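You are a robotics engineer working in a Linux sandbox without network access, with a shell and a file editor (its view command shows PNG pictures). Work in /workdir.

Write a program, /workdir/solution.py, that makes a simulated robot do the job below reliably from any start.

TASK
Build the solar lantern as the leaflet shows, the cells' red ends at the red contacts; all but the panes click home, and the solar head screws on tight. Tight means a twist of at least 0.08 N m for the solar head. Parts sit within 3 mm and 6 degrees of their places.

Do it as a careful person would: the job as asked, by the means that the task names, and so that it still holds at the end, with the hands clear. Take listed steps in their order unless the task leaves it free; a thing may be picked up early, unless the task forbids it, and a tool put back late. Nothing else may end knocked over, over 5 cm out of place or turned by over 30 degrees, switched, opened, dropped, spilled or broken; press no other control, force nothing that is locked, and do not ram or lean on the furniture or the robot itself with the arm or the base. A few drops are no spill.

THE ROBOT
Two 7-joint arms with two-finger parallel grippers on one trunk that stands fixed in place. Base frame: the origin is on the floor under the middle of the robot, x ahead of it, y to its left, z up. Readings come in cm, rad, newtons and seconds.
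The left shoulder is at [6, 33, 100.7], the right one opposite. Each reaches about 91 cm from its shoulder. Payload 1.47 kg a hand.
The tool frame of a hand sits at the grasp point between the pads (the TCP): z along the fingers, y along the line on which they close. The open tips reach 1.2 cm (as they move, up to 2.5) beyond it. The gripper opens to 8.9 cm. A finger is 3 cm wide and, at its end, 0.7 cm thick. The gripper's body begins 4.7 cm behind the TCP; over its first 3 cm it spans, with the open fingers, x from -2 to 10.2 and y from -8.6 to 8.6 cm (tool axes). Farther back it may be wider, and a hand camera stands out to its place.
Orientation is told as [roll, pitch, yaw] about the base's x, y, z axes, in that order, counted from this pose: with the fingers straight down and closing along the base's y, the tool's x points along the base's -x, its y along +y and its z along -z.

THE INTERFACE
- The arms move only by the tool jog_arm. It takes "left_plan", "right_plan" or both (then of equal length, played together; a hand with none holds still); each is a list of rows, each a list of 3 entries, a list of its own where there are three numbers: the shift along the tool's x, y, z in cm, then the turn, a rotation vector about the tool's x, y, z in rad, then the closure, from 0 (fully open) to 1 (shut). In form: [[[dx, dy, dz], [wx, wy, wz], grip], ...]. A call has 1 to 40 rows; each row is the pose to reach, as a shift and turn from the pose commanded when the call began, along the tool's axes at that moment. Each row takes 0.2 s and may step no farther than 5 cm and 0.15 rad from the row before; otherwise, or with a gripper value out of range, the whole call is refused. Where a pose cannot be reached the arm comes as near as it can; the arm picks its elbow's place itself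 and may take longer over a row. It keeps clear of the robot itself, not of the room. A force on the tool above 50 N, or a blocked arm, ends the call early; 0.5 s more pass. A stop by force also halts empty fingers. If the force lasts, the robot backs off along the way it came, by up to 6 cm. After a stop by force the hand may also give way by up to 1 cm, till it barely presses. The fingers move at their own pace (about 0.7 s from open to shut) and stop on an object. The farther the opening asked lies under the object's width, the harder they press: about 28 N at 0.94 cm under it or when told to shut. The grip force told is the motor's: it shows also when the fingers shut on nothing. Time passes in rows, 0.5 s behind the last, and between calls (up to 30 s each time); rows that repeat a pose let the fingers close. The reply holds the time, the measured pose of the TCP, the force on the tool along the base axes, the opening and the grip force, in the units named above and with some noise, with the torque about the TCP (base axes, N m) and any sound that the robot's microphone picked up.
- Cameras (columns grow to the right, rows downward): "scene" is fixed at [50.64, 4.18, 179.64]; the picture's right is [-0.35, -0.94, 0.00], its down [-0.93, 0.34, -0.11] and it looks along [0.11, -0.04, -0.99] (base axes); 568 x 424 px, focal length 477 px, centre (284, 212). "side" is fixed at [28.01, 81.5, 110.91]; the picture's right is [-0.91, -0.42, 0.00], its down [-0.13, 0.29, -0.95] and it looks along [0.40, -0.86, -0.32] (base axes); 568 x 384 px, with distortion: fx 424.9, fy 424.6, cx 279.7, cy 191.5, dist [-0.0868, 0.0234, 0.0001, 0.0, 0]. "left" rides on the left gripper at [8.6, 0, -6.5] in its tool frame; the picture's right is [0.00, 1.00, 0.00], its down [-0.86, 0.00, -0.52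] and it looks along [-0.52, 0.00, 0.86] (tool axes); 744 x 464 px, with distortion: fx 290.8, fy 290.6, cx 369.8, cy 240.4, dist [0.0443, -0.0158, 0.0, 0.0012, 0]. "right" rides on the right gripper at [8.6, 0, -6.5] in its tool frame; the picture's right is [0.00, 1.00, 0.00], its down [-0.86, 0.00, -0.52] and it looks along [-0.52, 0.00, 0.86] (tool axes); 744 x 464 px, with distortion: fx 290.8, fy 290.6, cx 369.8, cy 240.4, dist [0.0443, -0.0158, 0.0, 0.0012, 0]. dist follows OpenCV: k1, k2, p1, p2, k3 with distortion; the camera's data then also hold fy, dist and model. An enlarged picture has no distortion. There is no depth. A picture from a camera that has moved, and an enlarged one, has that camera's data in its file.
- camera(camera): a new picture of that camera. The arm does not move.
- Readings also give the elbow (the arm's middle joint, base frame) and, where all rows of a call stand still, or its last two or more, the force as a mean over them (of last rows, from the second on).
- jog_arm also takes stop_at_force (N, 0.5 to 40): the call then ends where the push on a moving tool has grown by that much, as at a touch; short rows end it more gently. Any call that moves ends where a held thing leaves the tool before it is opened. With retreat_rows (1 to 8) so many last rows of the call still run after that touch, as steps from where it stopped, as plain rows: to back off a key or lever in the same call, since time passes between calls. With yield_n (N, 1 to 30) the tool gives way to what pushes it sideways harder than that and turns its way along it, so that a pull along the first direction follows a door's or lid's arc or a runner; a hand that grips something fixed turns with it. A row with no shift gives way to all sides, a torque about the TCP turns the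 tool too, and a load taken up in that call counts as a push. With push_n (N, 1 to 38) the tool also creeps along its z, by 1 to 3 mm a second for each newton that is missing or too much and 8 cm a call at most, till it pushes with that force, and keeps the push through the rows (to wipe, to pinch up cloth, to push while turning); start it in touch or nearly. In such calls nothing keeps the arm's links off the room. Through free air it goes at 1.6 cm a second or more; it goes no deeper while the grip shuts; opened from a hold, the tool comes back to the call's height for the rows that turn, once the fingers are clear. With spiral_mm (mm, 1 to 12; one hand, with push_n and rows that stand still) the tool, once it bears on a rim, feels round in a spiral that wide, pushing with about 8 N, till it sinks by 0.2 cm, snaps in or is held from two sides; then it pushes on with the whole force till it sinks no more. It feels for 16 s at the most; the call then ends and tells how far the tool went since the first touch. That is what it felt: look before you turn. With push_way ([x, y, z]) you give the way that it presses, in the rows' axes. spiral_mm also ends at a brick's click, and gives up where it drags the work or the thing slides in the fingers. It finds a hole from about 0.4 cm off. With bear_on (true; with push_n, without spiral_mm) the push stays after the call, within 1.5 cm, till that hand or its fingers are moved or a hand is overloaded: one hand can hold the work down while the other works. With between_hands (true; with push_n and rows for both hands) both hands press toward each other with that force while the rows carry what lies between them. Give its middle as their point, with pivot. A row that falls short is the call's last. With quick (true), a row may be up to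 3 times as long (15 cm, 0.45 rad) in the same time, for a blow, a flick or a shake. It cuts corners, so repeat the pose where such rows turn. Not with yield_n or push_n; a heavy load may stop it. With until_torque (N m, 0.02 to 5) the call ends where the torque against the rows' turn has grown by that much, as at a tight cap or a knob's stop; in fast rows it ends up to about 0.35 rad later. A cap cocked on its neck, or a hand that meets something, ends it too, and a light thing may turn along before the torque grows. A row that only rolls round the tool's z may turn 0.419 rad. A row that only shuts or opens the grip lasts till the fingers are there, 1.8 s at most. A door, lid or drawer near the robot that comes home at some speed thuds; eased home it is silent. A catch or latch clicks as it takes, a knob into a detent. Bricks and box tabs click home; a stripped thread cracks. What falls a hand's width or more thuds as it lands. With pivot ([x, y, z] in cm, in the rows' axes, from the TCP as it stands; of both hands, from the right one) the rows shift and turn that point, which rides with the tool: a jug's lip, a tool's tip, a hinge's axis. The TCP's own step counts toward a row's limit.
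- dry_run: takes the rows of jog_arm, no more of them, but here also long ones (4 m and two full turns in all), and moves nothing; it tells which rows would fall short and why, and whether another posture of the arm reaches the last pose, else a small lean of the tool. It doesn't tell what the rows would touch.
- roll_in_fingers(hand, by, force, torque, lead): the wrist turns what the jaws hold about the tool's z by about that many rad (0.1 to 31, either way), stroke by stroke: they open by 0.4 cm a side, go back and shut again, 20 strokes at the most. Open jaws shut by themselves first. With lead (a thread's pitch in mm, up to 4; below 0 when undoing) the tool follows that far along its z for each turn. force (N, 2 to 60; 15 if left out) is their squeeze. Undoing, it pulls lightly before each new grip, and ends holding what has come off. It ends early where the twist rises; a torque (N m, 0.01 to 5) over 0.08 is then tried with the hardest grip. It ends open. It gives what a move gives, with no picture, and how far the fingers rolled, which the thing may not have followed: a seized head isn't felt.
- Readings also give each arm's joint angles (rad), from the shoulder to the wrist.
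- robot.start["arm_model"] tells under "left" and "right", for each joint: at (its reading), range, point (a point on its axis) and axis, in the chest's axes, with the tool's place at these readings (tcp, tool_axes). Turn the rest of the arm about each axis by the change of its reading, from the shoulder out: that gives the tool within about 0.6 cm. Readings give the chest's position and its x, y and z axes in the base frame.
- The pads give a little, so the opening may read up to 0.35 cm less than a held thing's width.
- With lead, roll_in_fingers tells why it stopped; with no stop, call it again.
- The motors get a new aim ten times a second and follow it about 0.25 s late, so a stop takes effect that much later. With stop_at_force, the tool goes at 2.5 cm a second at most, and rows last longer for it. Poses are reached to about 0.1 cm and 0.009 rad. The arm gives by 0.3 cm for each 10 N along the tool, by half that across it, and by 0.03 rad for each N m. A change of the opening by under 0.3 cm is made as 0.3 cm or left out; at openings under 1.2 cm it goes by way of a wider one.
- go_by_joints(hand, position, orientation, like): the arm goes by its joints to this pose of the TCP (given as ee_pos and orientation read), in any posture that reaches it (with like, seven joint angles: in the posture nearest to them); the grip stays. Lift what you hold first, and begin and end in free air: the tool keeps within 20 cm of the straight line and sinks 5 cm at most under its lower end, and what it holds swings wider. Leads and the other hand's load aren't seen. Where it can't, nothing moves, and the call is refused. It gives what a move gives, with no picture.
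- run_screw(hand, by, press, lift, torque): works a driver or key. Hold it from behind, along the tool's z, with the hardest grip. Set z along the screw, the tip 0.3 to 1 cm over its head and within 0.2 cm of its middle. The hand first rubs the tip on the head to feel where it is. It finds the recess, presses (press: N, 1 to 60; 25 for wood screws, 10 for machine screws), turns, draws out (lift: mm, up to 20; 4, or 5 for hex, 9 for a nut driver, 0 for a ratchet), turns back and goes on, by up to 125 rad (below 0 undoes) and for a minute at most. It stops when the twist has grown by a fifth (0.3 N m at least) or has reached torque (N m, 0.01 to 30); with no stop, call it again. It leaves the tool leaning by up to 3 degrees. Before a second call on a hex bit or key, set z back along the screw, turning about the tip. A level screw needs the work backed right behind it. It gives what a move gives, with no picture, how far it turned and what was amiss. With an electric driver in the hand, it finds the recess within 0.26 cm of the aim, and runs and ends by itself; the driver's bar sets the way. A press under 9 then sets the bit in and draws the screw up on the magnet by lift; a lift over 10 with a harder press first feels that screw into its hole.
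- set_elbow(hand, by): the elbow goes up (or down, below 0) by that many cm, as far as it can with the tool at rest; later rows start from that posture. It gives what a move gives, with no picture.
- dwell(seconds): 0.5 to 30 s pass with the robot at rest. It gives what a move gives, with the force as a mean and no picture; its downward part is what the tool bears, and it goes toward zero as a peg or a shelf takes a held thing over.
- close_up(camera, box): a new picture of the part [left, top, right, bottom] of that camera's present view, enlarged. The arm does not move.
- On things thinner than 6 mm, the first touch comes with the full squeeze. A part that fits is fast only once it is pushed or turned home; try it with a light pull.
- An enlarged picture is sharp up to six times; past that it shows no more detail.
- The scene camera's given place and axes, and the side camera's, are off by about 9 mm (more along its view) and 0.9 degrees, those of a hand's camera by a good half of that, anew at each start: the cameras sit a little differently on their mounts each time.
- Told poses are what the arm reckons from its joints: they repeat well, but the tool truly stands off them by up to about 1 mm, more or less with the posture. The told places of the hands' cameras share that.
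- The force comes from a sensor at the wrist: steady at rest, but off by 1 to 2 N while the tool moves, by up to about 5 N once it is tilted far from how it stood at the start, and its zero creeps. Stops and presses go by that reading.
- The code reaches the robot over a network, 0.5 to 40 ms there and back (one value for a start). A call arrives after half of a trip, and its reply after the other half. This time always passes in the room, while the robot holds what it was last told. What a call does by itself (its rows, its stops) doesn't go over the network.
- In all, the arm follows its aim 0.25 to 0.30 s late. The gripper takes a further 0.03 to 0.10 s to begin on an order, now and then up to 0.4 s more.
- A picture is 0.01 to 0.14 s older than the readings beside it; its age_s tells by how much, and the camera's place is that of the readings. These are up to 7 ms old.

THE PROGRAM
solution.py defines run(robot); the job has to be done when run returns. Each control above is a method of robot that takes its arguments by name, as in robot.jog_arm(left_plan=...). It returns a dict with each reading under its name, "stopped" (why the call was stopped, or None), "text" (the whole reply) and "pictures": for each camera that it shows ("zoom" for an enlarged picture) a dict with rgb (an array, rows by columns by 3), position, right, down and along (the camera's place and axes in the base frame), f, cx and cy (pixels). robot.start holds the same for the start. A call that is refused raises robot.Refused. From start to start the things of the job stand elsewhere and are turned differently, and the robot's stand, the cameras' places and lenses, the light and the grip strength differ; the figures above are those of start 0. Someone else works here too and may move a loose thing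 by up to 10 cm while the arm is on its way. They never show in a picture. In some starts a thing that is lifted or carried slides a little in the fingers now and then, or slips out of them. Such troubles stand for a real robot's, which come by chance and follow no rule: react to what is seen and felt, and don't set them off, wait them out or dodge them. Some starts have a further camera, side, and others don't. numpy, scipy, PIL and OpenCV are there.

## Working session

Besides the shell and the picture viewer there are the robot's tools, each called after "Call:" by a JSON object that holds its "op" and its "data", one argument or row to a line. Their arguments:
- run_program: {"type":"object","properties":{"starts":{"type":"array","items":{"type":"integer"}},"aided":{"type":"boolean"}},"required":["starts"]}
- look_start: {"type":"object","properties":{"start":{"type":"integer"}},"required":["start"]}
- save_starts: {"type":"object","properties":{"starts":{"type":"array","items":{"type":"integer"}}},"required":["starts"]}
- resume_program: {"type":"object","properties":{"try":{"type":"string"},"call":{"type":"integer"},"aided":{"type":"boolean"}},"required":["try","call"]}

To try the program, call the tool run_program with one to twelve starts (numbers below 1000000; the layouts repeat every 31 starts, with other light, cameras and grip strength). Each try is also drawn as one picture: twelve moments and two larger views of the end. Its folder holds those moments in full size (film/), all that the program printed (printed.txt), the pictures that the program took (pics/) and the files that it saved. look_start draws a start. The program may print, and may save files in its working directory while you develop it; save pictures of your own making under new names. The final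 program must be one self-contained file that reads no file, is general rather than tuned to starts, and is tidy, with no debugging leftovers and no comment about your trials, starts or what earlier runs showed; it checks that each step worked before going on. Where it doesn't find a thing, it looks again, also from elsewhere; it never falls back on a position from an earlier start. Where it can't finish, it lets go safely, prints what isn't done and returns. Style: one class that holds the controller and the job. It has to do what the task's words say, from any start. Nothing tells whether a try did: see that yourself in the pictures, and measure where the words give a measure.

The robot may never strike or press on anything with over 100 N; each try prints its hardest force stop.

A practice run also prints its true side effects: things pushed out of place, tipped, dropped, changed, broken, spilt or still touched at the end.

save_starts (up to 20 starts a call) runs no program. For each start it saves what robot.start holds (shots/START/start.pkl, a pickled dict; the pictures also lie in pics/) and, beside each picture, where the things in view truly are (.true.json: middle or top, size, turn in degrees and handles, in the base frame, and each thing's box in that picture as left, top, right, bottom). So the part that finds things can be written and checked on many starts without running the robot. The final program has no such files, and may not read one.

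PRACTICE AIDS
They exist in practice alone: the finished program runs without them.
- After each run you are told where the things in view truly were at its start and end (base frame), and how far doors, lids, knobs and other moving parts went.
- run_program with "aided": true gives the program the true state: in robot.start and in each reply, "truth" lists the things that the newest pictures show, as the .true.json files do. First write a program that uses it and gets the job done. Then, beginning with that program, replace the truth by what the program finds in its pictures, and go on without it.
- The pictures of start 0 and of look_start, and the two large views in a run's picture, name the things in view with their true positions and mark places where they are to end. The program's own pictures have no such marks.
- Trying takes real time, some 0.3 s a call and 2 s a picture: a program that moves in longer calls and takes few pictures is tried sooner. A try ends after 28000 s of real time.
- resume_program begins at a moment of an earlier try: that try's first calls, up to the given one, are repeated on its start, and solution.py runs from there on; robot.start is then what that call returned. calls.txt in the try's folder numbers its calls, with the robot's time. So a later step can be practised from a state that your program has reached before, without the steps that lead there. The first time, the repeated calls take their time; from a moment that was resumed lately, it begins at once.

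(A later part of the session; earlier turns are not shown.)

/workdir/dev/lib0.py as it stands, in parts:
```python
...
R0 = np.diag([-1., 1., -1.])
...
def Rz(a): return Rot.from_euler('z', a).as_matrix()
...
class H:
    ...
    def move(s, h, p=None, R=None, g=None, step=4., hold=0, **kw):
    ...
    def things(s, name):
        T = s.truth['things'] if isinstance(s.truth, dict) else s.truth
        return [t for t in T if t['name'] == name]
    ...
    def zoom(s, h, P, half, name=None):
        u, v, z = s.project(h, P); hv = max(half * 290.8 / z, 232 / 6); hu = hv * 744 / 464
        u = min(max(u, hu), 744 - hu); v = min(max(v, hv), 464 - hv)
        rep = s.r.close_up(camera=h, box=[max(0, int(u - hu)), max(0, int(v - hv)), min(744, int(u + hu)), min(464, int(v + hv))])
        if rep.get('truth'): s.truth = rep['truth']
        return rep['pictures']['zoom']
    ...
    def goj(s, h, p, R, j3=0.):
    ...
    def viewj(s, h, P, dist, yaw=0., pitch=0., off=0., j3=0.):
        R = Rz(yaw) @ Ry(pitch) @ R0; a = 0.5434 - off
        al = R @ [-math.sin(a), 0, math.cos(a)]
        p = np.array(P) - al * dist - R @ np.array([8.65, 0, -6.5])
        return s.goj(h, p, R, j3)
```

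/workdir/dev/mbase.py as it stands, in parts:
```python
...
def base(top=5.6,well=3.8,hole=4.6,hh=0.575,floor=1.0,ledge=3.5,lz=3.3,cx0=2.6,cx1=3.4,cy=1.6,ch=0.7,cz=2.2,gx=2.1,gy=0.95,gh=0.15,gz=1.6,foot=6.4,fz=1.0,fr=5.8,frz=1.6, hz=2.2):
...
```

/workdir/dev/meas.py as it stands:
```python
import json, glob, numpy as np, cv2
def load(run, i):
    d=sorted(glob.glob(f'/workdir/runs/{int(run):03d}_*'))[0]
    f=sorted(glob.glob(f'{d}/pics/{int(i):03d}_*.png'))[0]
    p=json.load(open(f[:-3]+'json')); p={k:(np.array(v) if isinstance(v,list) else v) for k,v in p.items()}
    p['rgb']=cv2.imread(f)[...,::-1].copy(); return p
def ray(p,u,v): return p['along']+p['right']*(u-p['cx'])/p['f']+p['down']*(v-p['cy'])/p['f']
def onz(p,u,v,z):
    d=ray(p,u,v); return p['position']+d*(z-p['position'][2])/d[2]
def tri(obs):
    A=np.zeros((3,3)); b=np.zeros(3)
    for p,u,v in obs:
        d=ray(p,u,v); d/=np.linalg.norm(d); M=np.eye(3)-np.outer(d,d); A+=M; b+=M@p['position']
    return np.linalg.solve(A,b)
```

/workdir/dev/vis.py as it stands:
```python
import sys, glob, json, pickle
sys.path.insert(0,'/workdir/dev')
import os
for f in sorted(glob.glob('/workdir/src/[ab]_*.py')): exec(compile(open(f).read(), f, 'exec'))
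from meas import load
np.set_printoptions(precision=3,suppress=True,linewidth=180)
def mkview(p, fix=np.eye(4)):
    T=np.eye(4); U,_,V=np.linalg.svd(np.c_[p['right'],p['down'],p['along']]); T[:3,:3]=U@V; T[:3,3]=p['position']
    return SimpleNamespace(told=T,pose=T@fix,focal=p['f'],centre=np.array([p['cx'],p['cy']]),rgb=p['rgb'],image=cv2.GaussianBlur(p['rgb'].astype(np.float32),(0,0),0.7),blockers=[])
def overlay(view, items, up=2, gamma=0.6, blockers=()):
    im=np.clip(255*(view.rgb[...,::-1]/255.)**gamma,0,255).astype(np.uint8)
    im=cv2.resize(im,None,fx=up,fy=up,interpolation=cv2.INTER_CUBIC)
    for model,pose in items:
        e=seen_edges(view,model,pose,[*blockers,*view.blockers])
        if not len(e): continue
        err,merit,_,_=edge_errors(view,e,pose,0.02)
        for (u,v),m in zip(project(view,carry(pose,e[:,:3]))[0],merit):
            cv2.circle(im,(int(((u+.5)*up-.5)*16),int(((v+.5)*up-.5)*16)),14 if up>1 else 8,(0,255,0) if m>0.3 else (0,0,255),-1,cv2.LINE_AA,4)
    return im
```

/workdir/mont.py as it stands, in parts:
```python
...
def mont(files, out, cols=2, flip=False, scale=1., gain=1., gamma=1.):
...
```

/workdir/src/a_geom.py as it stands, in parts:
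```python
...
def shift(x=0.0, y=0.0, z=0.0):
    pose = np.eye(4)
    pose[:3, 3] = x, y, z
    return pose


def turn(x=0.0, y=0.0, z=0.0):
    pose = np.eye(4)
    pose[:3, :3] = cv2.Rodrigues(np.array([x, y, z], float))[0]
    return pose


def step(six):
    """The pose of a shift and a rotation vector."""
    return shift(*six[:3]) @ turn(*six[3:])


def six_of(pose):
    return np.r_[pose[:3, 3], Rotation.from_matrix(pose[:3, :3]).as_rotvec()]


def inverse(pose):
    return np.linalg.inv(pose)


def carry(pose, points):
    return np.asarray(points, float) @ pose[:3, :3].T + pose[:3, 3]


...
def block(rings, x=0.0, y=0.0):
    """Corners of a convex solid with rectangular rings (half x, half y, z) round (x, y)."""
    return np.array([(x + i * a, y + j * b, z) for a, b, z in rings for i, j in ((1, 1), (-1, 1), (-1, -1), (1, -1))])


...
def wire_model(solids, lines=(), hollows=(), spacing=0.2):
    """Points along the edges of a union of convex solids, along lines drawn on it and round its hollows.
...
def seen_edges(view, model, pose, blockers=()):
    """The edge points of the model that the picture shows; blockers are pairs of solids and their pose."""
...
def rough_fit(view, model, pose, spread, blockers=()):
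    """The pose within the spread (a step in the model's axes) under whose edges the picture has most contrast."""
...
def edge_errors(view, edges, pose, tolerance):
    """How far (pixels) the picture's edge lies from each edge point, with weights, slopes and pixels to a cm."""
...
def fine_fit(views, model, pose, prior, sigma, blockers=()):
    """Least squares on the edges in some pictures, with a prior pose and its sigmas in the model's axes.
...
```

View /workdir/view/m.png

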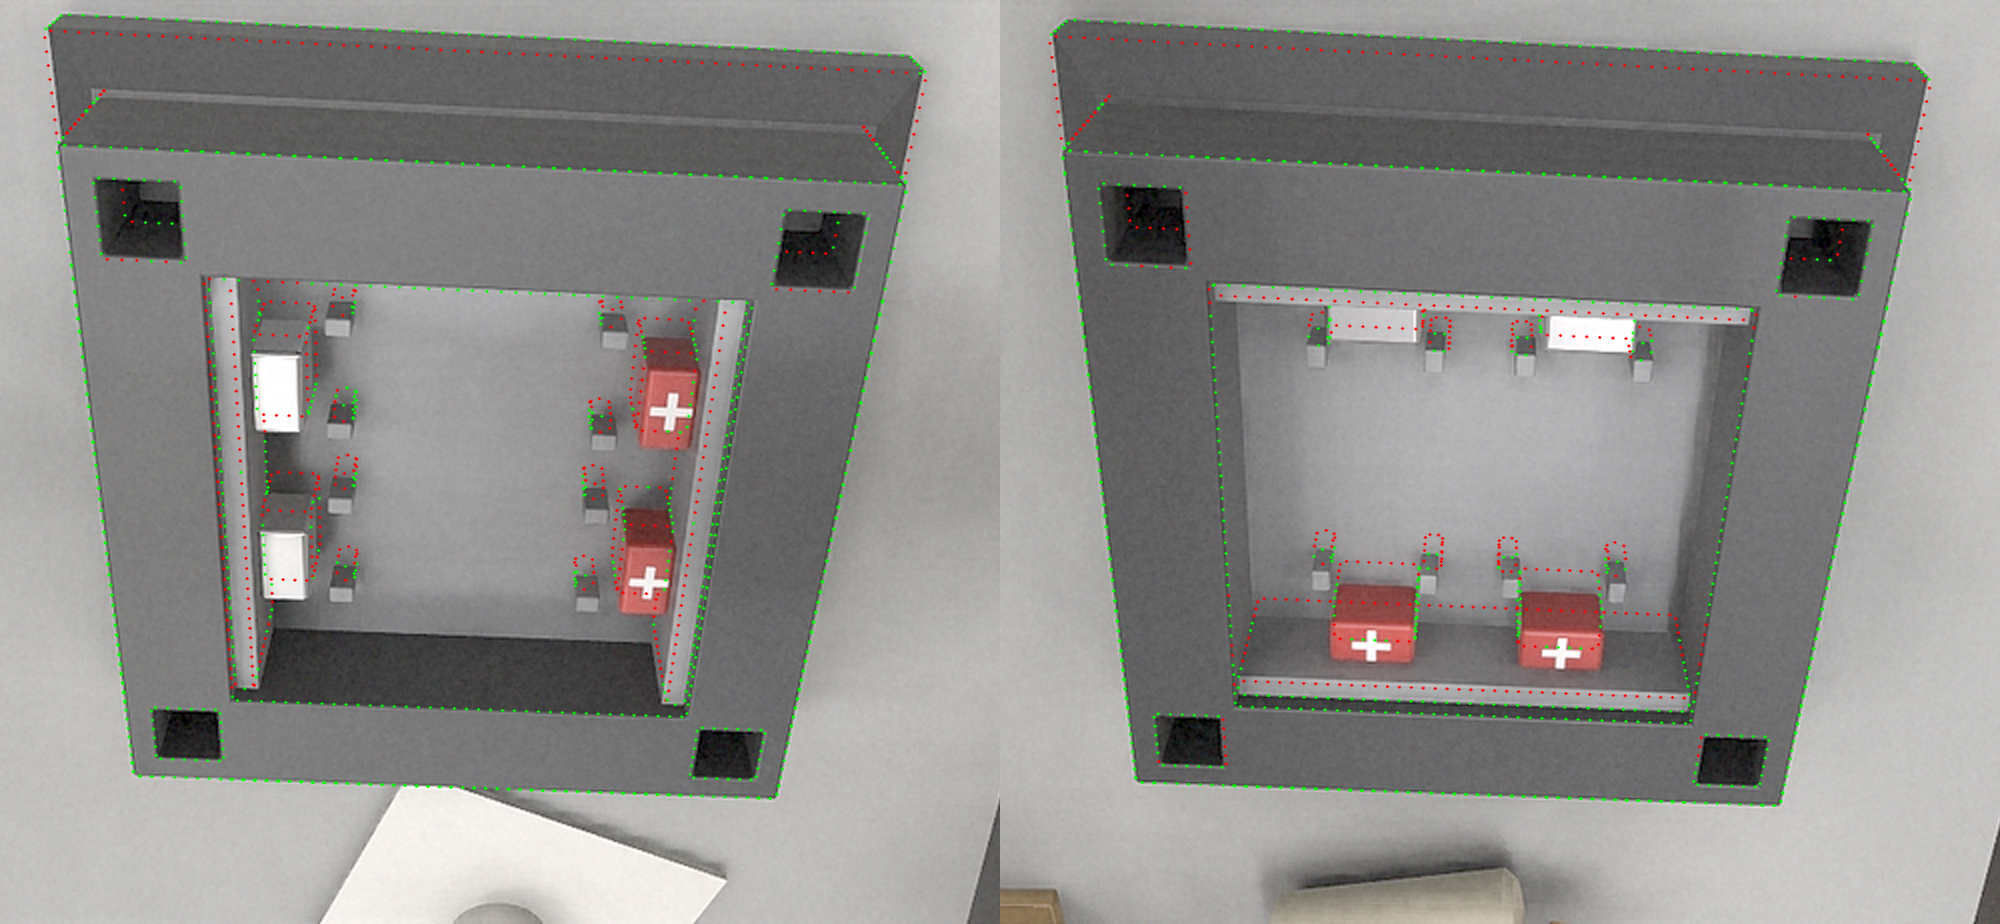

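```bash
cd /workdir/dev; cat >> vis.py <<'E'
def ptri(obs):
    """obs: (view, pose, u, v) -> point in model axes"""
    A=np.zeros((3,3)); b=np.zeros(3)
    for v,T,x,y in obs:
        C=inverse(T)@v.pose; d=C[:3,:3]@np.r_[(np.array([x,y])-v.centre)/v.focal,1]; d/=np.linalg.norm(d); M=np.eye(3)-np.outer(d,d); A+=M; b+=M@C[:3,3]
    return np.linalg.solve(A,b)
def pplane(v,T,x,y,axis,val):
    C=inverse(T)@v.pose; d=C[:3,:3]@np.r_[(np.array([x,y])-v.centre)/v.focal,1]
    return C[:3,3]+d*(val-C[axis,3])/d[axis]
def score(M,views,poses,tol):
    s=0
    for v,T in zip(views,poses):
        e=seen_edges(v,M,T,v.blockers)
        if len(e): s+=(edge_errors(v,e,T,tol)[1]-0.25).sum()
    return s
def dims(make,par,views,poses,names=None,steps=(0.06,0.03,0.015),refit=None):
    for st in steps:
        for n in names or par:
            c={}
            def f(k):
                if k not in c:
                    try: c[k]=score(make(**{**par,n:par[n]+k*st}),views,poses,max(st,0.015))
                    except Exception as e: c[k]=-1e9
                return c[k]
            k=0
            for it in range(5):
                b=max((k,k-1,k+1),key=f)
                if b==k: break
                k=b
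            par[n]=round(par[n]+k*st,3)
        M=make(**par)
        if refit is not None: poses[:]=[fine_fit([v],M,T,T,refit)[0] for v,T in zip(views,poses)]
        print(par)
    return par
E
cat > /tmp/a.py <<'E'
import sys; sys.path.insert(0,'/workdir/dev')
from mbase import *
M=base(); V=[];P=[]
for i in (10,13,15,18,21):
    v=mkview(load(5,i)); T0=shift(58.5,-1.7,74)@turn(z=np.radians(-93))
    T=rough_fit(v,M,T0,[1,1,.4,.02,.02,.05]); T,s=fine_fit([v],M,T,T0,[1,1,1,.1,.1,.1]); V.append(v);P.append(T)
def t(a,b): return ptri([(V[0],P[0],(a[0]+250)/2,a[1]/2),(V[2],P[2],(b[0]-1000+250)/2,b[1]/2)])
print('plus',t((670,412),(1561,653)),t((649,581),(1371,645)))
print('guide top',t((614,337),(1618,591)),t((603,437),(1511,588)))
print('ledge', t((685,703),(1237,693)), t((663,702),(1239,677)))
print('floor', t((652,640),(1249,617)))
print('redtop', t((647,367),(1600,640)),t((698,370),(1600,669)))
print('plinth',pplane(V[0],P[0],(92+250)/2,91/2,0,-5.8),pplane(V[0],P[0],(92+250)/2,91/2,0,-5.7), pplane(V[0],P[0],(50+250)/2,26/2,0,-6.4))
E
python3 /tmp/a.py
```

```text
plus [2.994 1.612 2.881] [ 3.026 -1.598  2.827]
guide top [2.099 2.538 2.276] [2.113 0.741 2.256]
ledge [ 3.84  -3.824  3.239] [ 3.448 -3.766  3.295]
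floor [ 3.464 -3.84   1.584]
redtop [2.618 2.29  2.873] [3.344 2.312 2.828]
plinth [-5.8    5.535  0.968] [-5.7    5.64   1.321] [-6.4    6.369  0.657]
```

```bash
cd /workdir/dev; cat > mbase.py <<'E'
from vis import *
par=dict(top=5.6,well=3.83,hole=4.6,hh=0.58,floor=1.6,ledge=3.45,lz=3.3,cx0=2.6,cx1=3.35,cy=1.6,ch=0.7,cz=2.86,gx=2.1,gy=0.92,gh=0.13,gw=0.15,gz=2.26,foot=6.4,fz=0.65,fr=5.75,frz=1.2,H=3.6)
def base(top,well,hole,hh,floor,ledge,lz,cx0,cx1,cy,ch,cz,gx,gy,gh,gw,gz,foot,fz,fr,frz,H):
    S=[block([(foot,foot,0),(foot,foot,fz),(fr,fr,frz)]),box(well,well,0,floor)]
    for k in range(4):
        Q=turn(z=k*PI/2)
        a,b=hole-hh,hole+hh
        def bx(x0,x1,y0,y1,z0,z1): return carry(Q,box((x1-x0)/2,(y1-y0)/2,z0,z1,(x0+x1)/2,(y0+y1)/2))
        S+=[bx(well,top,-a,a,0,H),bx(b,top,-top,top,0,H)]
    for s in (1,-1):
        S.append(box((well-ledge)/2,well,floor,lz,s*(well+ledge)/2))
        for t in (1,-1):
            S.append(box((cx1-cx0)/2,ch,floor,cz,s*(cx0+cx1)/2,t*cy))
            for u in (1,-1): S.append(box(gw,gh,floor,gz,s*gx,t*cy+u*gy))
    return wire_model(S)
if __name__=='__main__':
    M=base(**par); V=[];P=[]
    for i in (10,13,15,18,21):
        v=mkview(load(5,i)); T0=shift(58.5,-1.7,74)@turn(z=np.radians(-93))
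        T=rough_fit(v,M,T0,[1,1,.4,.02,.02,.05]); T,s=fine_fit([v],M,T,T0,[1,1,1,.1,.1,.1]); V.append(v);P.append(T)
    dims(base,par,V,P,[n for n in par if n not in('foot','H')],steps=(0.04,0.02,0.01),refit=[1,1,1,.1,.1,.1])
    for T in P: print(six_of(T))
    M=base(**par)
    cv2.imwrite('/workdir/view/m.png',overlay(V[4],[(M,P[4])]))
E
time python3 mbase.py
```

```text
{'top': 5.6, 'well': 3.83, 'hole': 4.64, 'hh': 0.54, 'floor': 1.6, 'ledge': 3.41, 'lz': 3.26, 'cx0': 2.64, 'cx1': 3.31, 'cy': 1.6, 'ch': 0.66, 'cz': 2.82, 'gx': 2.1, 'gy': 0.92, 'gh': 0.17, 'gw': 0.19, 'gz': 2.34, 'foot': 6.4, 'fz': 0.77, 'fr': 5.67, 'frz': 1.24, 'H': 3.6}
{'top': 5.6, 'well': 3.83, 'hole': 4.62, 'hh': 0.54, 'floor': 1.62, 'ledge': 3.41, 'lz': 3.26, 'cx0': 2.6, 'cx1': 3.33, 'cy': 1.6, 'ch': 0.66, 'cz': 2.8, 'gx': 2.1, 'gy': 0.9, 'gh': 0.15, 'gw': 0.19, 'gz': 2.34, 'foot': 6.4, 'fz': 0.77, 'fr': 5.67, 'frz': 1.24, 'H': 3.6}
{'top': 5.59, 'well': 3.83, 'hole': 4.61, 'hh': 0.55, 'floor': 1.62, 'ledge': 3.42, 'lz': 3.26, 'cx0': 2.62, 'cx1': 3.34, 'cy': 1.6, 'ch': 0.66, 'cz': 2.79, 'gx': 2.1, 'gy': 0.9, 'gh': 0.15, 'gw': 0.19, 'gz': 2.33, 'foot': 6.4, 'fz': 0.78, 'fr': 5.67, 'frz': 1.24, 'H': 3.6}
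[58.489 -1.335 73.801 -0.002 -0.    -1.621]
[59.146 -1.634 73.845  0.002  0.001 -1.621]
[58.195 -1.916 73.817  0.001 -0.004 -1.621]
[58.809 -2.271 73.838  0.003 -0.002 -1.622]
[58.899 -1.341 73.812 -0.    -0.    -1.622]
real	0m53.380s
user	0m54.159s
sys	0m0.180s
```

View /workdir/view/m.png

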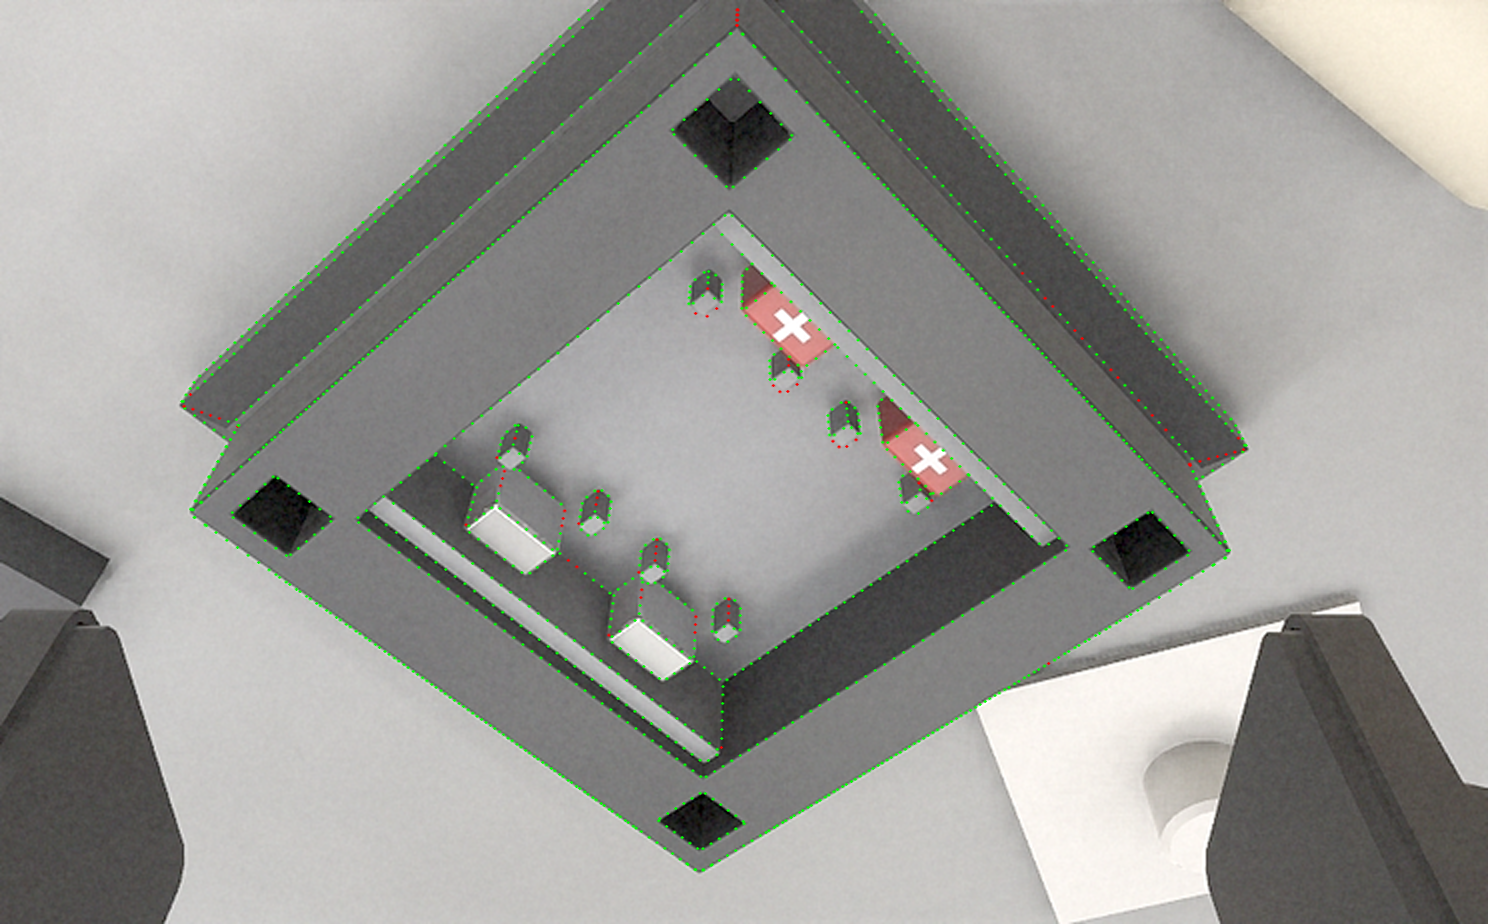

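```bash
cd /workdir; cat > dev/e4.py <<'E'
def run(robot):
    h = H(robot); pi = np.pi; log = []
    T = {n: [np.array(t['centre']) for t in h.things(n)] for n in ['lantern base','battery cover','electric candle','lantern roof','solar head','corner post','rechargeable cell','lantern pane']}
    def rec(hand, pic, tag):
        log.append(dict(tag=tag, hand=hand, pic=pic, cmd=h.cmd[hand], rep={k: v for k, v in h.last.items() if k not in ('pictures', 'truth', 'arm_model')}))
    P = T['lantern base'][0]
    h.goj('left', [45, 30, 105], Rz(pi) @ R0); h.goj('right', [45, -28, 105], Rz(pi) @ R0)
    for hand in ('right', 'left'):
        for yaw, pitch, off, d in ((pi, 0, 0., 22), (pi / 2, 0, 0., 22), (-pi / 2, 0, 0, 22), (pi, 0.4, 0, 22), (pi, -0.35, 0, 22), (pi, 0, 0.3, 32), (pi * .75, 0, 0, 30)):
            if h.viewj(hand, P, d, yaw, pitch, off): rec(hand, h.zoom(hand, P, 8), 'cal')
        if hand == 'right':
            h.viewj(hand, P, 22, pi, 0, 0)
            p, R = h.cmd[hand]
            for d in ([0, 0, 0], [.05, 0, 0], [.1, 0, 0], [.1, .1, 0], [0, 0, 0], [0, 0, 3], [0, 0, 0]):
                h.move(hand, p + d, R); rec(hand, h.zoom(hand, P, 8), 'small')
            for half in (14, 4): rec(hand, h.zoom(hand, P, half), 'zoom')
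            rec(hand, robot.camera(camera=hand)['pictures'][hand], 'full')
            rec(hand, robot.close_up(camera=hand, box=[0, 0, 744, 464])['pictures']['zoom'], 'zoom')
        h.goj(hand, [45, 30 if hand == 'left' else -28, 105], Rz(pi) @ R0)
    # the right gripper seen by the left camera
    h.goj('right', [50, -8, 100], Rz(pi) @ R0)
    G = np.array([50, -8, 104])
    h.viewj('left', G, 36, -pi / 2, -pi / 2 + 0.5434, 0.0); rec('left', h.zoom('left', G + [0, 0, 3], 14), 'grip')
    h.goj('right', [50, -8, 100], Rz(pi / 2) @ R0)
    for g in (0, 0.3, 0.5, 0.7, 0.85, 1.0):
        h.move('right', g=g, hold=3); rec('left', h.zoom('left', G, 8), 'grip'); log[-1]['own'] = robot.camera(camera='right')['pictures']['right']
    pickle.dump(log, open('log.pkl', 'wb'))
E
cat dev/lib0.py dev/e4.py > solution.py
```

```text
(no output)
```

Call:
{"op": "run_program", "data": {
  "starts": [8],
  "aided": true
}}

```text
start 8: the program ran to its end; ended at 69 s after 69 calls; force stops 0; side effects: none; picture: runs/006_start8/film.png
truly, at the start (base frame, cm): lantern base middle [58.5, -1.7, 75.8], turned -93.0 degrees; lantern pane middle [58.1, -20.7, 79.6], turned 1.0 degrees; lantern pane middle [58.2, -25.1, 79.6], turned 1.0 degrees; lantern pane middle [58.2, -29.5, 79.6], turned 1.0 degrees; lantern pane middle [58.3, -33.9, 79.6], turned 1.0 degrees; rechargeable cell middle [45.5, 19.6, 75.2], turned -107.0 degrees; rechargeable cell middle [49.5, 18.4, 75.2], turned -107.0 degrees; battery cover middle [45.2, -2.2, 74.9], turned 65.0 degrees; electric candle middle [58.1, -13.8, 75.7], turned 9.0 degrees; corner post middle [46.5, -16.5, 80.6], turned -89.0 degrees; corner post middle [46.6, -21.3, 80.6], turned -89.0 degrees;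 corner post middle [46.6, -26.1, 80.6], turned -89.0 degrees; corner post middle [46.7, -30.9, 80.6], turned -89.0 degrees; lantern roof middle [69.7, 15.3, 77.0], turned 94.0 degrees; solar head middle [57.7, 30.2, 75.1], turned 175.0 degrees; post holder middle [46.6, -23.7, 75.1], turned -89.0 degrees
truly, at the end (base frame, cm): lantern base middle [58.5, -1.7, 75.8], turned -93.0 degrees; lantern pane middle [58.1, -20.7, 79.6], turned 1.0 degrees; lantern pane middle [58.2, -25.1, 79.6], turned 1.0 degrees; lantern pane middle [58.2, -29.5, 79.6], turned 1.0 degrees; lantern pane middle [58.3, -33.9, 79.6], turned 1.0 degrees; rechargeable cell middle [45.5, 19.6, 75.2], turned -107.0 degrees; rechargeable cell middle [49.5, 18.4, 75.2], turned -107.0 degrees; battery cover middle [45.2, -2.2, 74.9], turned 65.0 degrees; electric candle middle [58.1, -13.8, 75.7], turned 9.0 degrees; corner post middle [46.5, -16.5, 80.6], turned -89.0 degrees; corner post middle [46.6, -21.3, 80.6], turned -89.0 degrees; corner post middle [46.6, -26.1, 80.6], turned -89.0 degrees; corner post middle [46.7, -30.9, 80.6], turned -89.0 degrees; lantern roof middle [69.7, 15.3, 77.0], turned 94.0 degrees; solar head middle [57.7, 30.2, 75.1], turned 175.0 degrees; post holder middle [46.6, -23.7, 75.1], turned -89.0 degrees
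32  0.    1.14 -0.95] [0.592, 0.679, 0.04, 1.328, -0.026, 1.133, -0.939] [24.58, 20.3, 120.22] None 39.9
left goj [58.5   1.03 88.13] err [ 0.    0.   -0.05] [0.002 0.    0.004] q [0.55 0.57 0.   1.51 0.   1.07 2.12] [0.571, 0.567, -0.03, 1.51, 0.017, 1.065, 2.112] [23.11, 22.19, 122.58] None 44.1
left goj [56.21 -1.7  88.22] err [-0.01 -0.03  0.05] [ 0.006 -0.    -0.006] q [ 0.66  0.37  0.    1.92 -0.45  0.58  1.  ] [0.651, 0.374, 0.007, 1.915, -0.456, 0.581, 0.998] [18.4, 23.59, 126.09] None 46.1
unreachable left [65.28814985 -1.7        86.44900309] [0.47 1.34 0.   0.2  0.16 1.9  0.49]
left goj [ 57.56  -1.7  100.36] err [-0.    0.02 -0.05] [ 0.    -0.001  0.004] q [0.59 0.54 0.   1.21 0.   1.4  0.59] [0.585, 0.534, 0.01, 1.211, -0.007, 1.395, 0.599] [22.2, 22.19, 123.3] None 47.9
left goj [63.35 -6.55 94.98] err [ 0.01  0.   -0.04] [-0.002  0.002 -0.   ] q [ 0.6   1.08  0.    0.43  0.    1.63 -0.18] [0.592, 1.098, 0.052, 0.398, -0.042, 1.646, -0.173] [29.49, 16.9, 109.39] None 49.6
left goj [ 45.  30. 105.] err [-0.01 -0.02  0.  ] [0.002 0.    0.   ] q [ 0.08 -0.3   0.    2.11  0.    1.33  0.08] [0.087, -0.298, -0.009, 2.108, -0.003, 1.332, 0.08] [2.41, 33.4, 130.21] None 52.4
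right goj [ 50.  -8. 100.] err [ 0.05 -0.13  0.03] [ 0.002  0.002 -0.   ] q [0.52 0.1  0.   1.82 0.   1.22 0.52] [0.511, 0.101, 0.002, 1.824, 0.003, 1.216, 0.511] [13.09, -28.99, 129.3] None 54.4
left goj [ 50.    17.96 108.04] err [ 0.   -0.   -0.03] [0.003 0.005 0.   ] q [-0.12 -0.08  0.    2.07  1.03  1.45  1.15] [0.005, -0.079, -0.12, 2.068, 1.016, 1.449, 1.159] [8.9, 33.6, 130.3] None 56.4
right goj [ 50.  -8. 100.] err [0.02 0.02 0.04] [ 0.002 -0.002  0.001] q [0.52 0.1  0.   1.82 0.   1.22 2.09] [0.56, 0.099, -0.045, 1.826, 0.005, 1.213, 2.082] [13.02, -28.91, 129.31] None 59.8
right to [ 50.  -8. 100.] err [0.03 0.   0.03] [ 0.002 -0.002  0.001] F [-0.6, 0.6, 0.2] w 8.87 0.1 None None [] 61.1
right to [ 50.  -8. 100.] err [0.03 0.   0.03] [ 0.002 -0.002  0.001] F [-0.6, 0.4, 0.2] w 6.21 0.1 None None [] 62.7
right to [ 50.  -8. 100.] err [0.03 0.   0.03] [ 0.002 -0.002  0.001] F [-0.7, 0.6, 0.1] w 4.41 0.1 None None [] 64.3
right to [ 50.  -8. 100.] err [0.03 0.   0.03] [ 0.002 -0.002  0.001] F [-0.4, 0.5, 0.1] w 2.67 0.0 None None [] 66.0
right to [ 50.  -8. 100.] err [0.03 0.   0.03] [ 0.002 -0.002  0.001] F [-0.5, 0.6, 0.1] w 1.28 0.1 None None [] 67.6
right to [ 50.  -8. 100.] err [0.03 0.   0.03] [ 0.002 -0.002  0.001] F [-0.6, 0.7, 0.3] w 0.0 22.4 None None [] 69.2
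```

```bash
cd /workdir; ls runs/006_start8; cat > src/b_models.py <<'E'


# ------------------------------------------------------------------ the parts

HOLES = [(4.6, 4.6), (-4.6, 4.6), (-4.6, -4.6), (4.6, -4.6)]
DECK = 3.6


def base_solids():
    """The base: its foot on z = 0, the red contacts on +x."""
    solids = [block([(6.4, 6.4, 0), (6.4, 6.4, 0.78), (5.68, 5.68, 1.24)]), box(3.83, 3.83, 0, 1.6)]
    for k in range(4):
        solids += [carry(turn(z=k * PI / 2), wall) for wall in (box(0.885, 4.05, 0, DECK, 4.715), box(0.225, 5.6, 0, DECK, 5.375))]
    for side in (1, -1):
        solids.append(box(0.205, 3.83, 1.6, 3.27, side * 3.625))
        for bay in (1.6, -1.6):
            solids.append(box(0.36, 0.66, 1.6, 2.8, side * 2.98, bay))
            solids += [box(0.19, 0.15, 1.6, 2.32, side * 2.1, bay + y) for y in (0.9, -0.9)]
    return solids


BASE = wire_model(base_solids())
E
cat > /tmp/a.py <<'E'
import sys; sys.path.insert(0,'/workdir/dev')
from vis import *
L=pickle.load(open('/workdir/runs/006_start8/log.pkl','rb'))
R0=np.diag([-1.,1,-1])
def tool(r,h):
    T=np.eye(4); T[:3,:3]=Rotation.from_euler('xyz',r[h+'_orientation']).as_matrix()@R0; T[:3,3]=r[h+'_ee_pos']; return T
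a=0.5434
N=np.eye(4); N[:3,:3]=np.array([[0,1,0],[-np.cos(a),0,-np.sin(a)],[-np.sin(a),0,np.cos(a)]]).T; N[:3,3]=8.635,0,-6.52
for l in L:
    if l['tag'] in('grip','full'): continue
    h=l['hand']; v=mkview(l['pic']); Tt=tool(l['rep'],h); C=np.eye(4); C[:3,:3]=l['cmd'][1]; C[:3,3]=l['cmd'][0]
    Tc=v.pose@inverse(N)
    T0=shift(58.5,-1.7,74)@turn(z=np.radians(-93))
    T=rough_fit(v,BASE,T0,[1,1,.4,.02,.02,.05]); T,s=fine_fit([v],BASE,T,T0,[1,1,1,.1,.1,.1])
    def d(A,B): return np.r_[A[:3,3]-B[:3,3],Rotation.from_matrix(A[:3,:3]@B[:3,:3].T).as_rotvec()*100]
    print(l['tag'],h[0],'cam-tool',d(Tc,Tt).round(2),'cam-cmd',d(Tc,C).round(2),'base',d(T,T0).round(2),round(s,2),int(v.focal))
E
python3 /tmp/a.py
```

```text
calls.txt
film
film.png
log.pkl
pics
printed.txt
solution.py
cal r cam-tool [ 0.05 -0.06  0.05  0.1  -0.13 -0.08] cam-cmd [ 0.04 -0.09  0.02  0.    0.17 -0.24] base [-0.02  0.38 -0.2  -0.09  0.05  0.18] 0.92 636
cal r cam-tool [ 0.09 -0.06  0.05 -0.06 -0.01  0.09] cam-cmd [ 0.06 -0.06  0.04  0.34 -0.21  0.21] base [ 0.65  0.07 -0.17  0.15 -0.05  0.14] 0.94 636
cal r cam-tool [ 0.07 -0.08  0.04  0.09 -0.04  0.03] cam-cmd [ 0.03 -0.03  0.06 -0.11 -0.24  0.41] base [-0.33 -0.27 -0.2  -0.16 -0.28  0.14] 0.9 639
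cal r cam-tool [ 0.07 -0.09  0.01  0.13 -0.15 -0.04] cam-cmd [ 0.08 -0.1  -0.02  0.41  0.05  0.23] base [ 0.11  0.37 -0.28 -0.45 -0.36  0.25] 0.87 636
cal r cam-tool [ 0.06 -0.06  0.02 -0.    0.02 -0.03] cam-cmd [ 0.08 -0.05  0.01 -0.   -0.18 -0.08] base [-0.06  0.37 -0.24 -0.13  0.68  0.17] 0.88 893
cal r cam-tool [ 0.08 -0.05  0.02  0.04 -0.06 -0.11] cam-cmd [ 0.14 -0.05  0.08 -0.03  0.16 -0.23] base [ 0.38  0.39 -0.21 -0.21 -0.09  0.2 ] 0.94 868
small r cam-tool [ 0.08 -0.06  0.04  0.1  -0.11 -0.1 ] cam-cmd [ 0.11 -0.03  0.03  0.3   0.09  0.06] base [ 0.01  0.4  -0.21 -0.12  0.09  0.14] 0.92 636
small r cam-tool [ 0.08 -0.06  0.03  0.1  -0.11 -0.11] cam-cmd [ 0.06 -0.03  0.03  0.3   0.09  0.05] base [ 0.01  0.4  -0.22 -0.1   0.1   0.13] 0.92 636
small r cam-tool [ 0.06 -0.04 -0.    0.1  -0.13  0.13] cam-cmd [ 0.09 -0.1   0.02  0.3   0.07  0.09] base [-0.01  0.4  -0.22 -0.09  0.07  0.19] 0.92 639
small r cam-tool [ 0.06 -0.05  0.04  0.09 -0.16 -0.04] cam-cmd [ 0.04 -0.03  0.03  0.29  0.04  0.12] base [-0.01  0.4  -0.21 -0.11  0.05  0.18] 0.92 639
small r cam-tool [ 0.09 -0.07  0.06  0.11 -0.15  0.13] cam-cmd [ 0.09 -0.07  0.03  0.31  0.05  0.09] base [ 0.01  0.39 -0.19 -0.07  0.05  0.18] 0.92 636
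small r cam-tool [ 0.05 -0.04  0.06  0.07 -0.09 -0.06] cam-cmd [ 0.09  0.02  0.09  0.37 -0.09  0.1 ] base [ 0.01  0.4  -0.17 -0.05 -0.09  0.15] 0.92 713
small r cam-tool [ 0.08 -0.06  0.03  0.12 -0.16 -0.08] cam-cmd [ 0.1  -0.04  0.14  0.32  0.04  0.08] base [-0.    0.4  -0.21 -0.11  0.06  0.17] 0.92 642
zoom r cam-tool [ 0.08 -0.06  0.03  0.12 -0.16 -0.08] cam-cmd [ 0.1  -0.04  0.14  0.32  0.04  0.08] base [ 0.    0.41 -0.22 -0.16  0.08  0.18] 0.89 370
zoom r cam-tool [ 0.08 -0.06  0.03  0.12 -0.16 -0.08] cam-cmd [ 0.1  -0.04  0.14  0.32  0.04  0.08] base [-0.01  0.39 -0.21 -0.2   0.23  0.16] 0.86 1268
zoom r cam-tool [ 0.08 -0.06  0.04  0.12 -0.16 -0.08] cam-cmd [ 0.1  -0.04  0.15  0.32  0.04  0.08] base [ 0.01  0.41 -0.21 -0.08  0.03  0.14] 0.89 294
cal l cam-tool [ 0.08  0.05 -0.09  0.07 -0.02 -0.08] cam-cmd [ 0.05  0.11 -0.09  0.07 -0.02  0.28] base [ 0.36  0.32  0.66  0.59 -0.26  0.57] 0.92 639
cal l cam-tool [ 0.09  0.01 -0.07  0.08 -0.15  0.06] cam-cmd [ 0.06  0.05 -0.11 -0.12 -0.15 -0.12] base [ 0.34 -0.34  0.68 -0.36 -0.64  0.55] 0.93 636
cal l cam-tool [ 0.08  0.02 -0.09  0.01 -0.15 -0.06] cam-cmd [ 0.08  0.02 -0.14  0.21 -0.15  0.32] base [-0.28  0.35  0.65  0.33  0.59  0.61] 0.88 636
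cal l cam-tool [ 0.09  0.07 -0.1  -0.01 -0.07 -0.  ] cam-cmd [ 0.09  0.04 -0.05  0.63 -0.08 -0.59] base [ 0.06  0.32  0.7   0.56 -0.88  0.9 ] 0.86 639
cal l cam-tool [ 0.07  0.03 -0.08 -0.01 -0.19 -0.07] cam-cmd [ 0.07  0.05 -0.12 -0.01 -0.29  0.29] base [ 0.39  0.4   0.64  0.5  -0.94  0.6 ] 0.9 889
cal l cam-tool [ 0.05  0.05 -0.1   0.01 -0.08  0.09] cam-cmd [ 0.06  0.05 -0.14 -0.2   0.13  0.07] base [ 0.51  0.04  0.65 -0.02 -0.78  0.61] 0.93 868
```

```bash
cd /workdir; cat > /tmp/b.py <<'E'
import sys; sys.path.insert(0,'/workdir/dev')
from vis import *
R0=np.diag([-1.,1,-1])
def tool(r,h):
    T=np.eye(4); T[:3,:3]=Rotation.from_euler('xyz',r[h+'_orientation']).as_matrix()@R0; T[:3,3]=r[h+'_ee_pos']; return T
X=[]
for s in range(31):
    d=pickle.load(open(f'/workdir/shots/{s}/start.pkl','rb'))
    for h in('left','right'):
        M=inverse(tool(d,h))@mkview(d['pictures'][h]).pose; X.append(np.r_[M[:3,3],math.asin(-M[0,2]),M[1,2],M[0,0]])
X=np.array(X); np.set_printoptions(precision=4); print(X.mean(0),X.std(0))
L=pickle.load(open('/workdir/runs/006_start8/log.pkl','rb'))
pts=box(5,5,2,4)
for h in ('right','left'):
    V=[mkview(l['pic']) for l in L if l['hand']==h and l['tag']=='cal']; S=[]
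    for v in V:
        T0=shift(58.5,-1.7,74)@turn(z=np.radians(-93))
        T=rough_fit(v,BASE,T0,[1,1,.4,.02,.02,.05]); T,s=fine_fit([v],BASE,T,T0,[1,1,1,.1,.1,.1]); S.append(inverse(v.pose)@T)
    for sel in ([0,1,2,3,4,5],[0,1,2],[0,1,2,3],[1,2,3]):
        def res(x): return np.r_[np.concatenate([(carry(V[i].told@step(x[:6])@S[i],pts)-carry(T0@step(x[6:]),pts)).ravel() for i in sel]), x[:3]*0.05]
        x=optimize.least_squares(res,np.zeros(12)).x
        print(h,sel,x.round(4))
        if len(sel)>5:
            for i in range(6): print('   ',six_of(inverse(T0@step(x[6:]))@V[i].told@step(x[:6])@S[i]).round(4))
G=[l for l in L if l['tag']=='grip']
import mont
mont.mont([G[i]['pic']['rgb'][...,::-1] for i in (0,1,3,6)]+[G[i]['own']['rgb'][...,::-1] for i in (3,5)],'/workdir/view/m.png',gamma=0.6)
E
PYTHONPATH=/workdir python3 /tmp/b.py
```

```text
Traceback (most recent call last):
  File "/tmp/b.py", line 2, in <module>
    from vis import *
  File "/workdir/dev/vis.py", line 4, in <module>
    for f in sorted(glob.glob('/workdir/src/[ab]_*.py')): exec(compile(open(f).read(), f, 'exec'))
                                                          ~~~~^^^^^^^^^^^^^^^^^^^^^^^^^^^^^^^^^^^^
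  File "/workdir/src/a_geom.py", line 10, in <module>
    import cv2
ModuleNotFoundError: No module named 'cv2'
```

View /workdir/view/m.png

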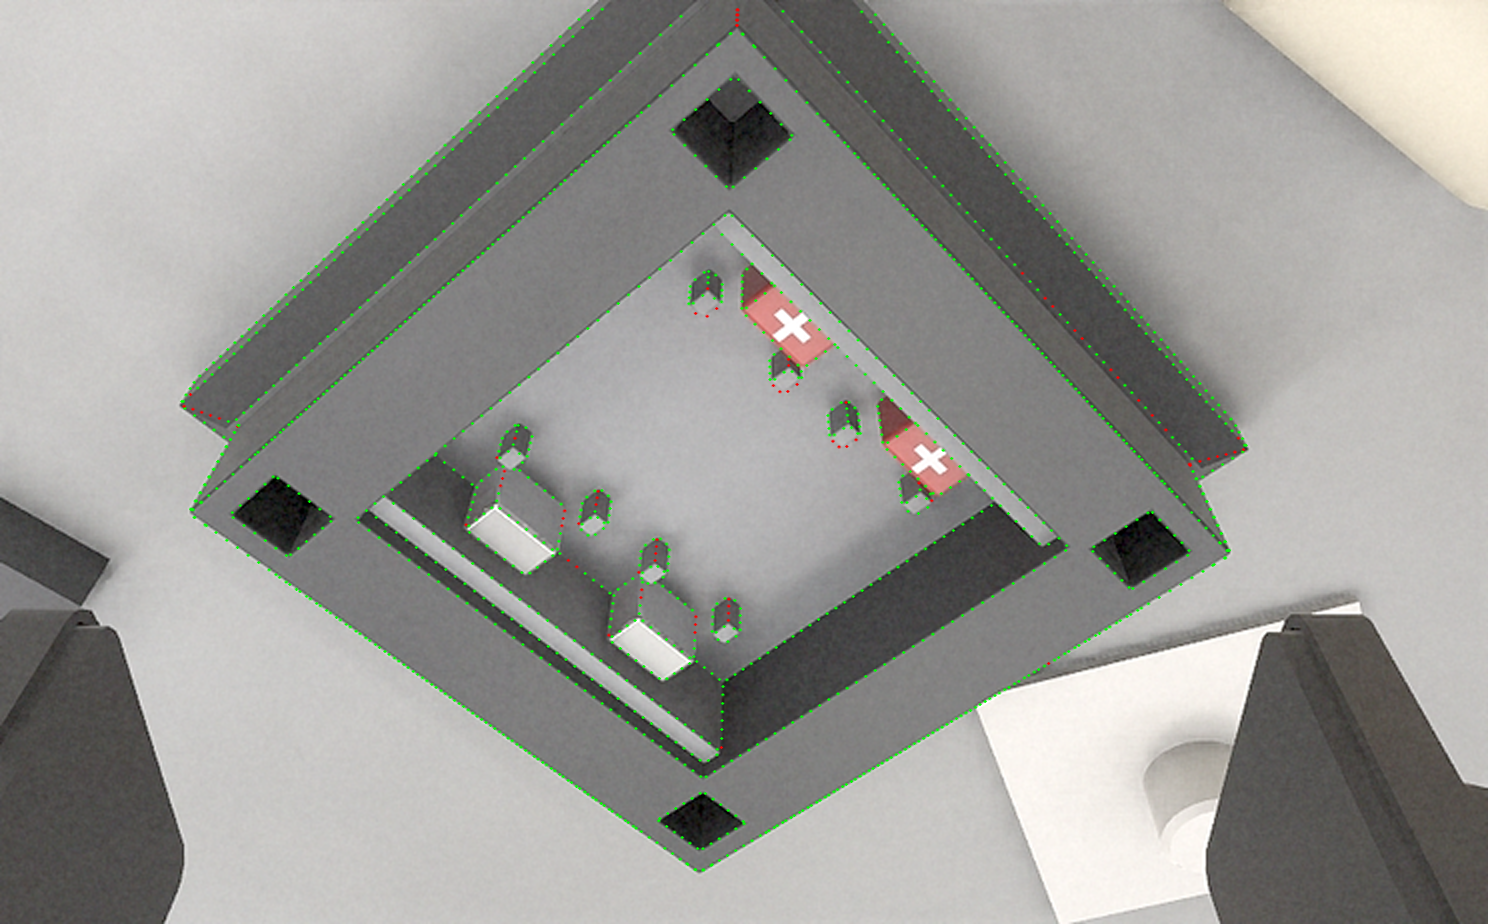

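```bash
cd /workdir; cp mont.py dev/; python3 /tmp/b.py
```

```text
[ 8.6484 -0.0061 -6.4917  0.5434 -0.0003 -0.0005] [0.071  0.0677 0.0821 0.001  0.001  0.001 ]
right [0, 1, 2, 3, 4, 5] [ 0.4631  0.0354 -0.2959  0.0026  0.0012 -0.0028  0.0958  0.1675  0.0329  0.0018 -0.0016  0.0047]
    [ 0.0024 -0.002   0.0108  0.0003  0.0013  0.    ]
    [ 0.0072 -0.0008  0.0331 -0.0009  0.0006 -0.0004]
    [-0.0158 -0.0037  0.0105  0.0004  0.0027 -0.0004]
    [ 0.0169  0.0204 -0.0279  0.0047 -0.0033  0.0006]
    [-0.0027 -0.0137 -0.0192 -0.006   0.0006 -0.0001]
    [-0.0079 -0.0002 -0.0073  0.0014 -0.0019  0.0002]
right [0, 1, 2] [ 0.0507 -0.0994 -0.1132  0.0017  0.0197 -0.0345  0.0899  0.1648 -0.1645  0.0015  0.      0.0412]
right [0, 1, 2, 3] [ 0.5717  0.0092 -0.2847  0.0013 -0.0038  0.0046  0.0968  0.168   0.0315  0.0022 -0.0003 -0.004 ]
right [1, 2, 3] [ 0.5639 -0.0028 -0.2737  0.0009 -0.0034  0.0036  0.0967  0.1715  0.0186  0.0026 -0.0005 -0.0029]
left [0, 1, 2, 3, 4, 5] [ 0.1685 -0.1362  0.8025 -0.0014  0.0063  0.002  -0.0138  0.0346 -0.0911  0.0032 -0.001   0.0076]
    [ 0.0032  0.0026  0.0069 -0.0021  0.0006 -0.0003]
    [ 0.0261 -0.004   0.0281 -0.0031 -0.0012 -0.0005]
    [-0.012  -0.0027 -0.0025 -0.0029  0.0029  0.0001]
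    [-0.0037  0.0147 -0.0162  0.0041  0.0004  0.0005]
    [-0.0026  0.0096 -0.0181  0.0048 -0.0001  0.0001]
    [-0.0111 -0.0202  0.0019 -0.0008 -0.0026  0.0001]
left [0, 1, 2] [-0.0334  0.2528  0.1174 -0.0032  0.0157 -0.0142 -0.0065  0.0285  0.727  -0.     -0.0002  0.026 ]
left [0, 1, 2, 3] [ 0.185  -0.1979  0.8382 -0.004   0.0056  0.003  -0.0096  0.0328 -0.1217  0.001  -0.0002  0.0063]
left [1, 2, 3] [ 0.1897 -0.2135  0.8493 -0.0046  0.0054  0.0035 -0.0103  0.0367 -0.1339  0.0015 -0.0001  0.0059]
```

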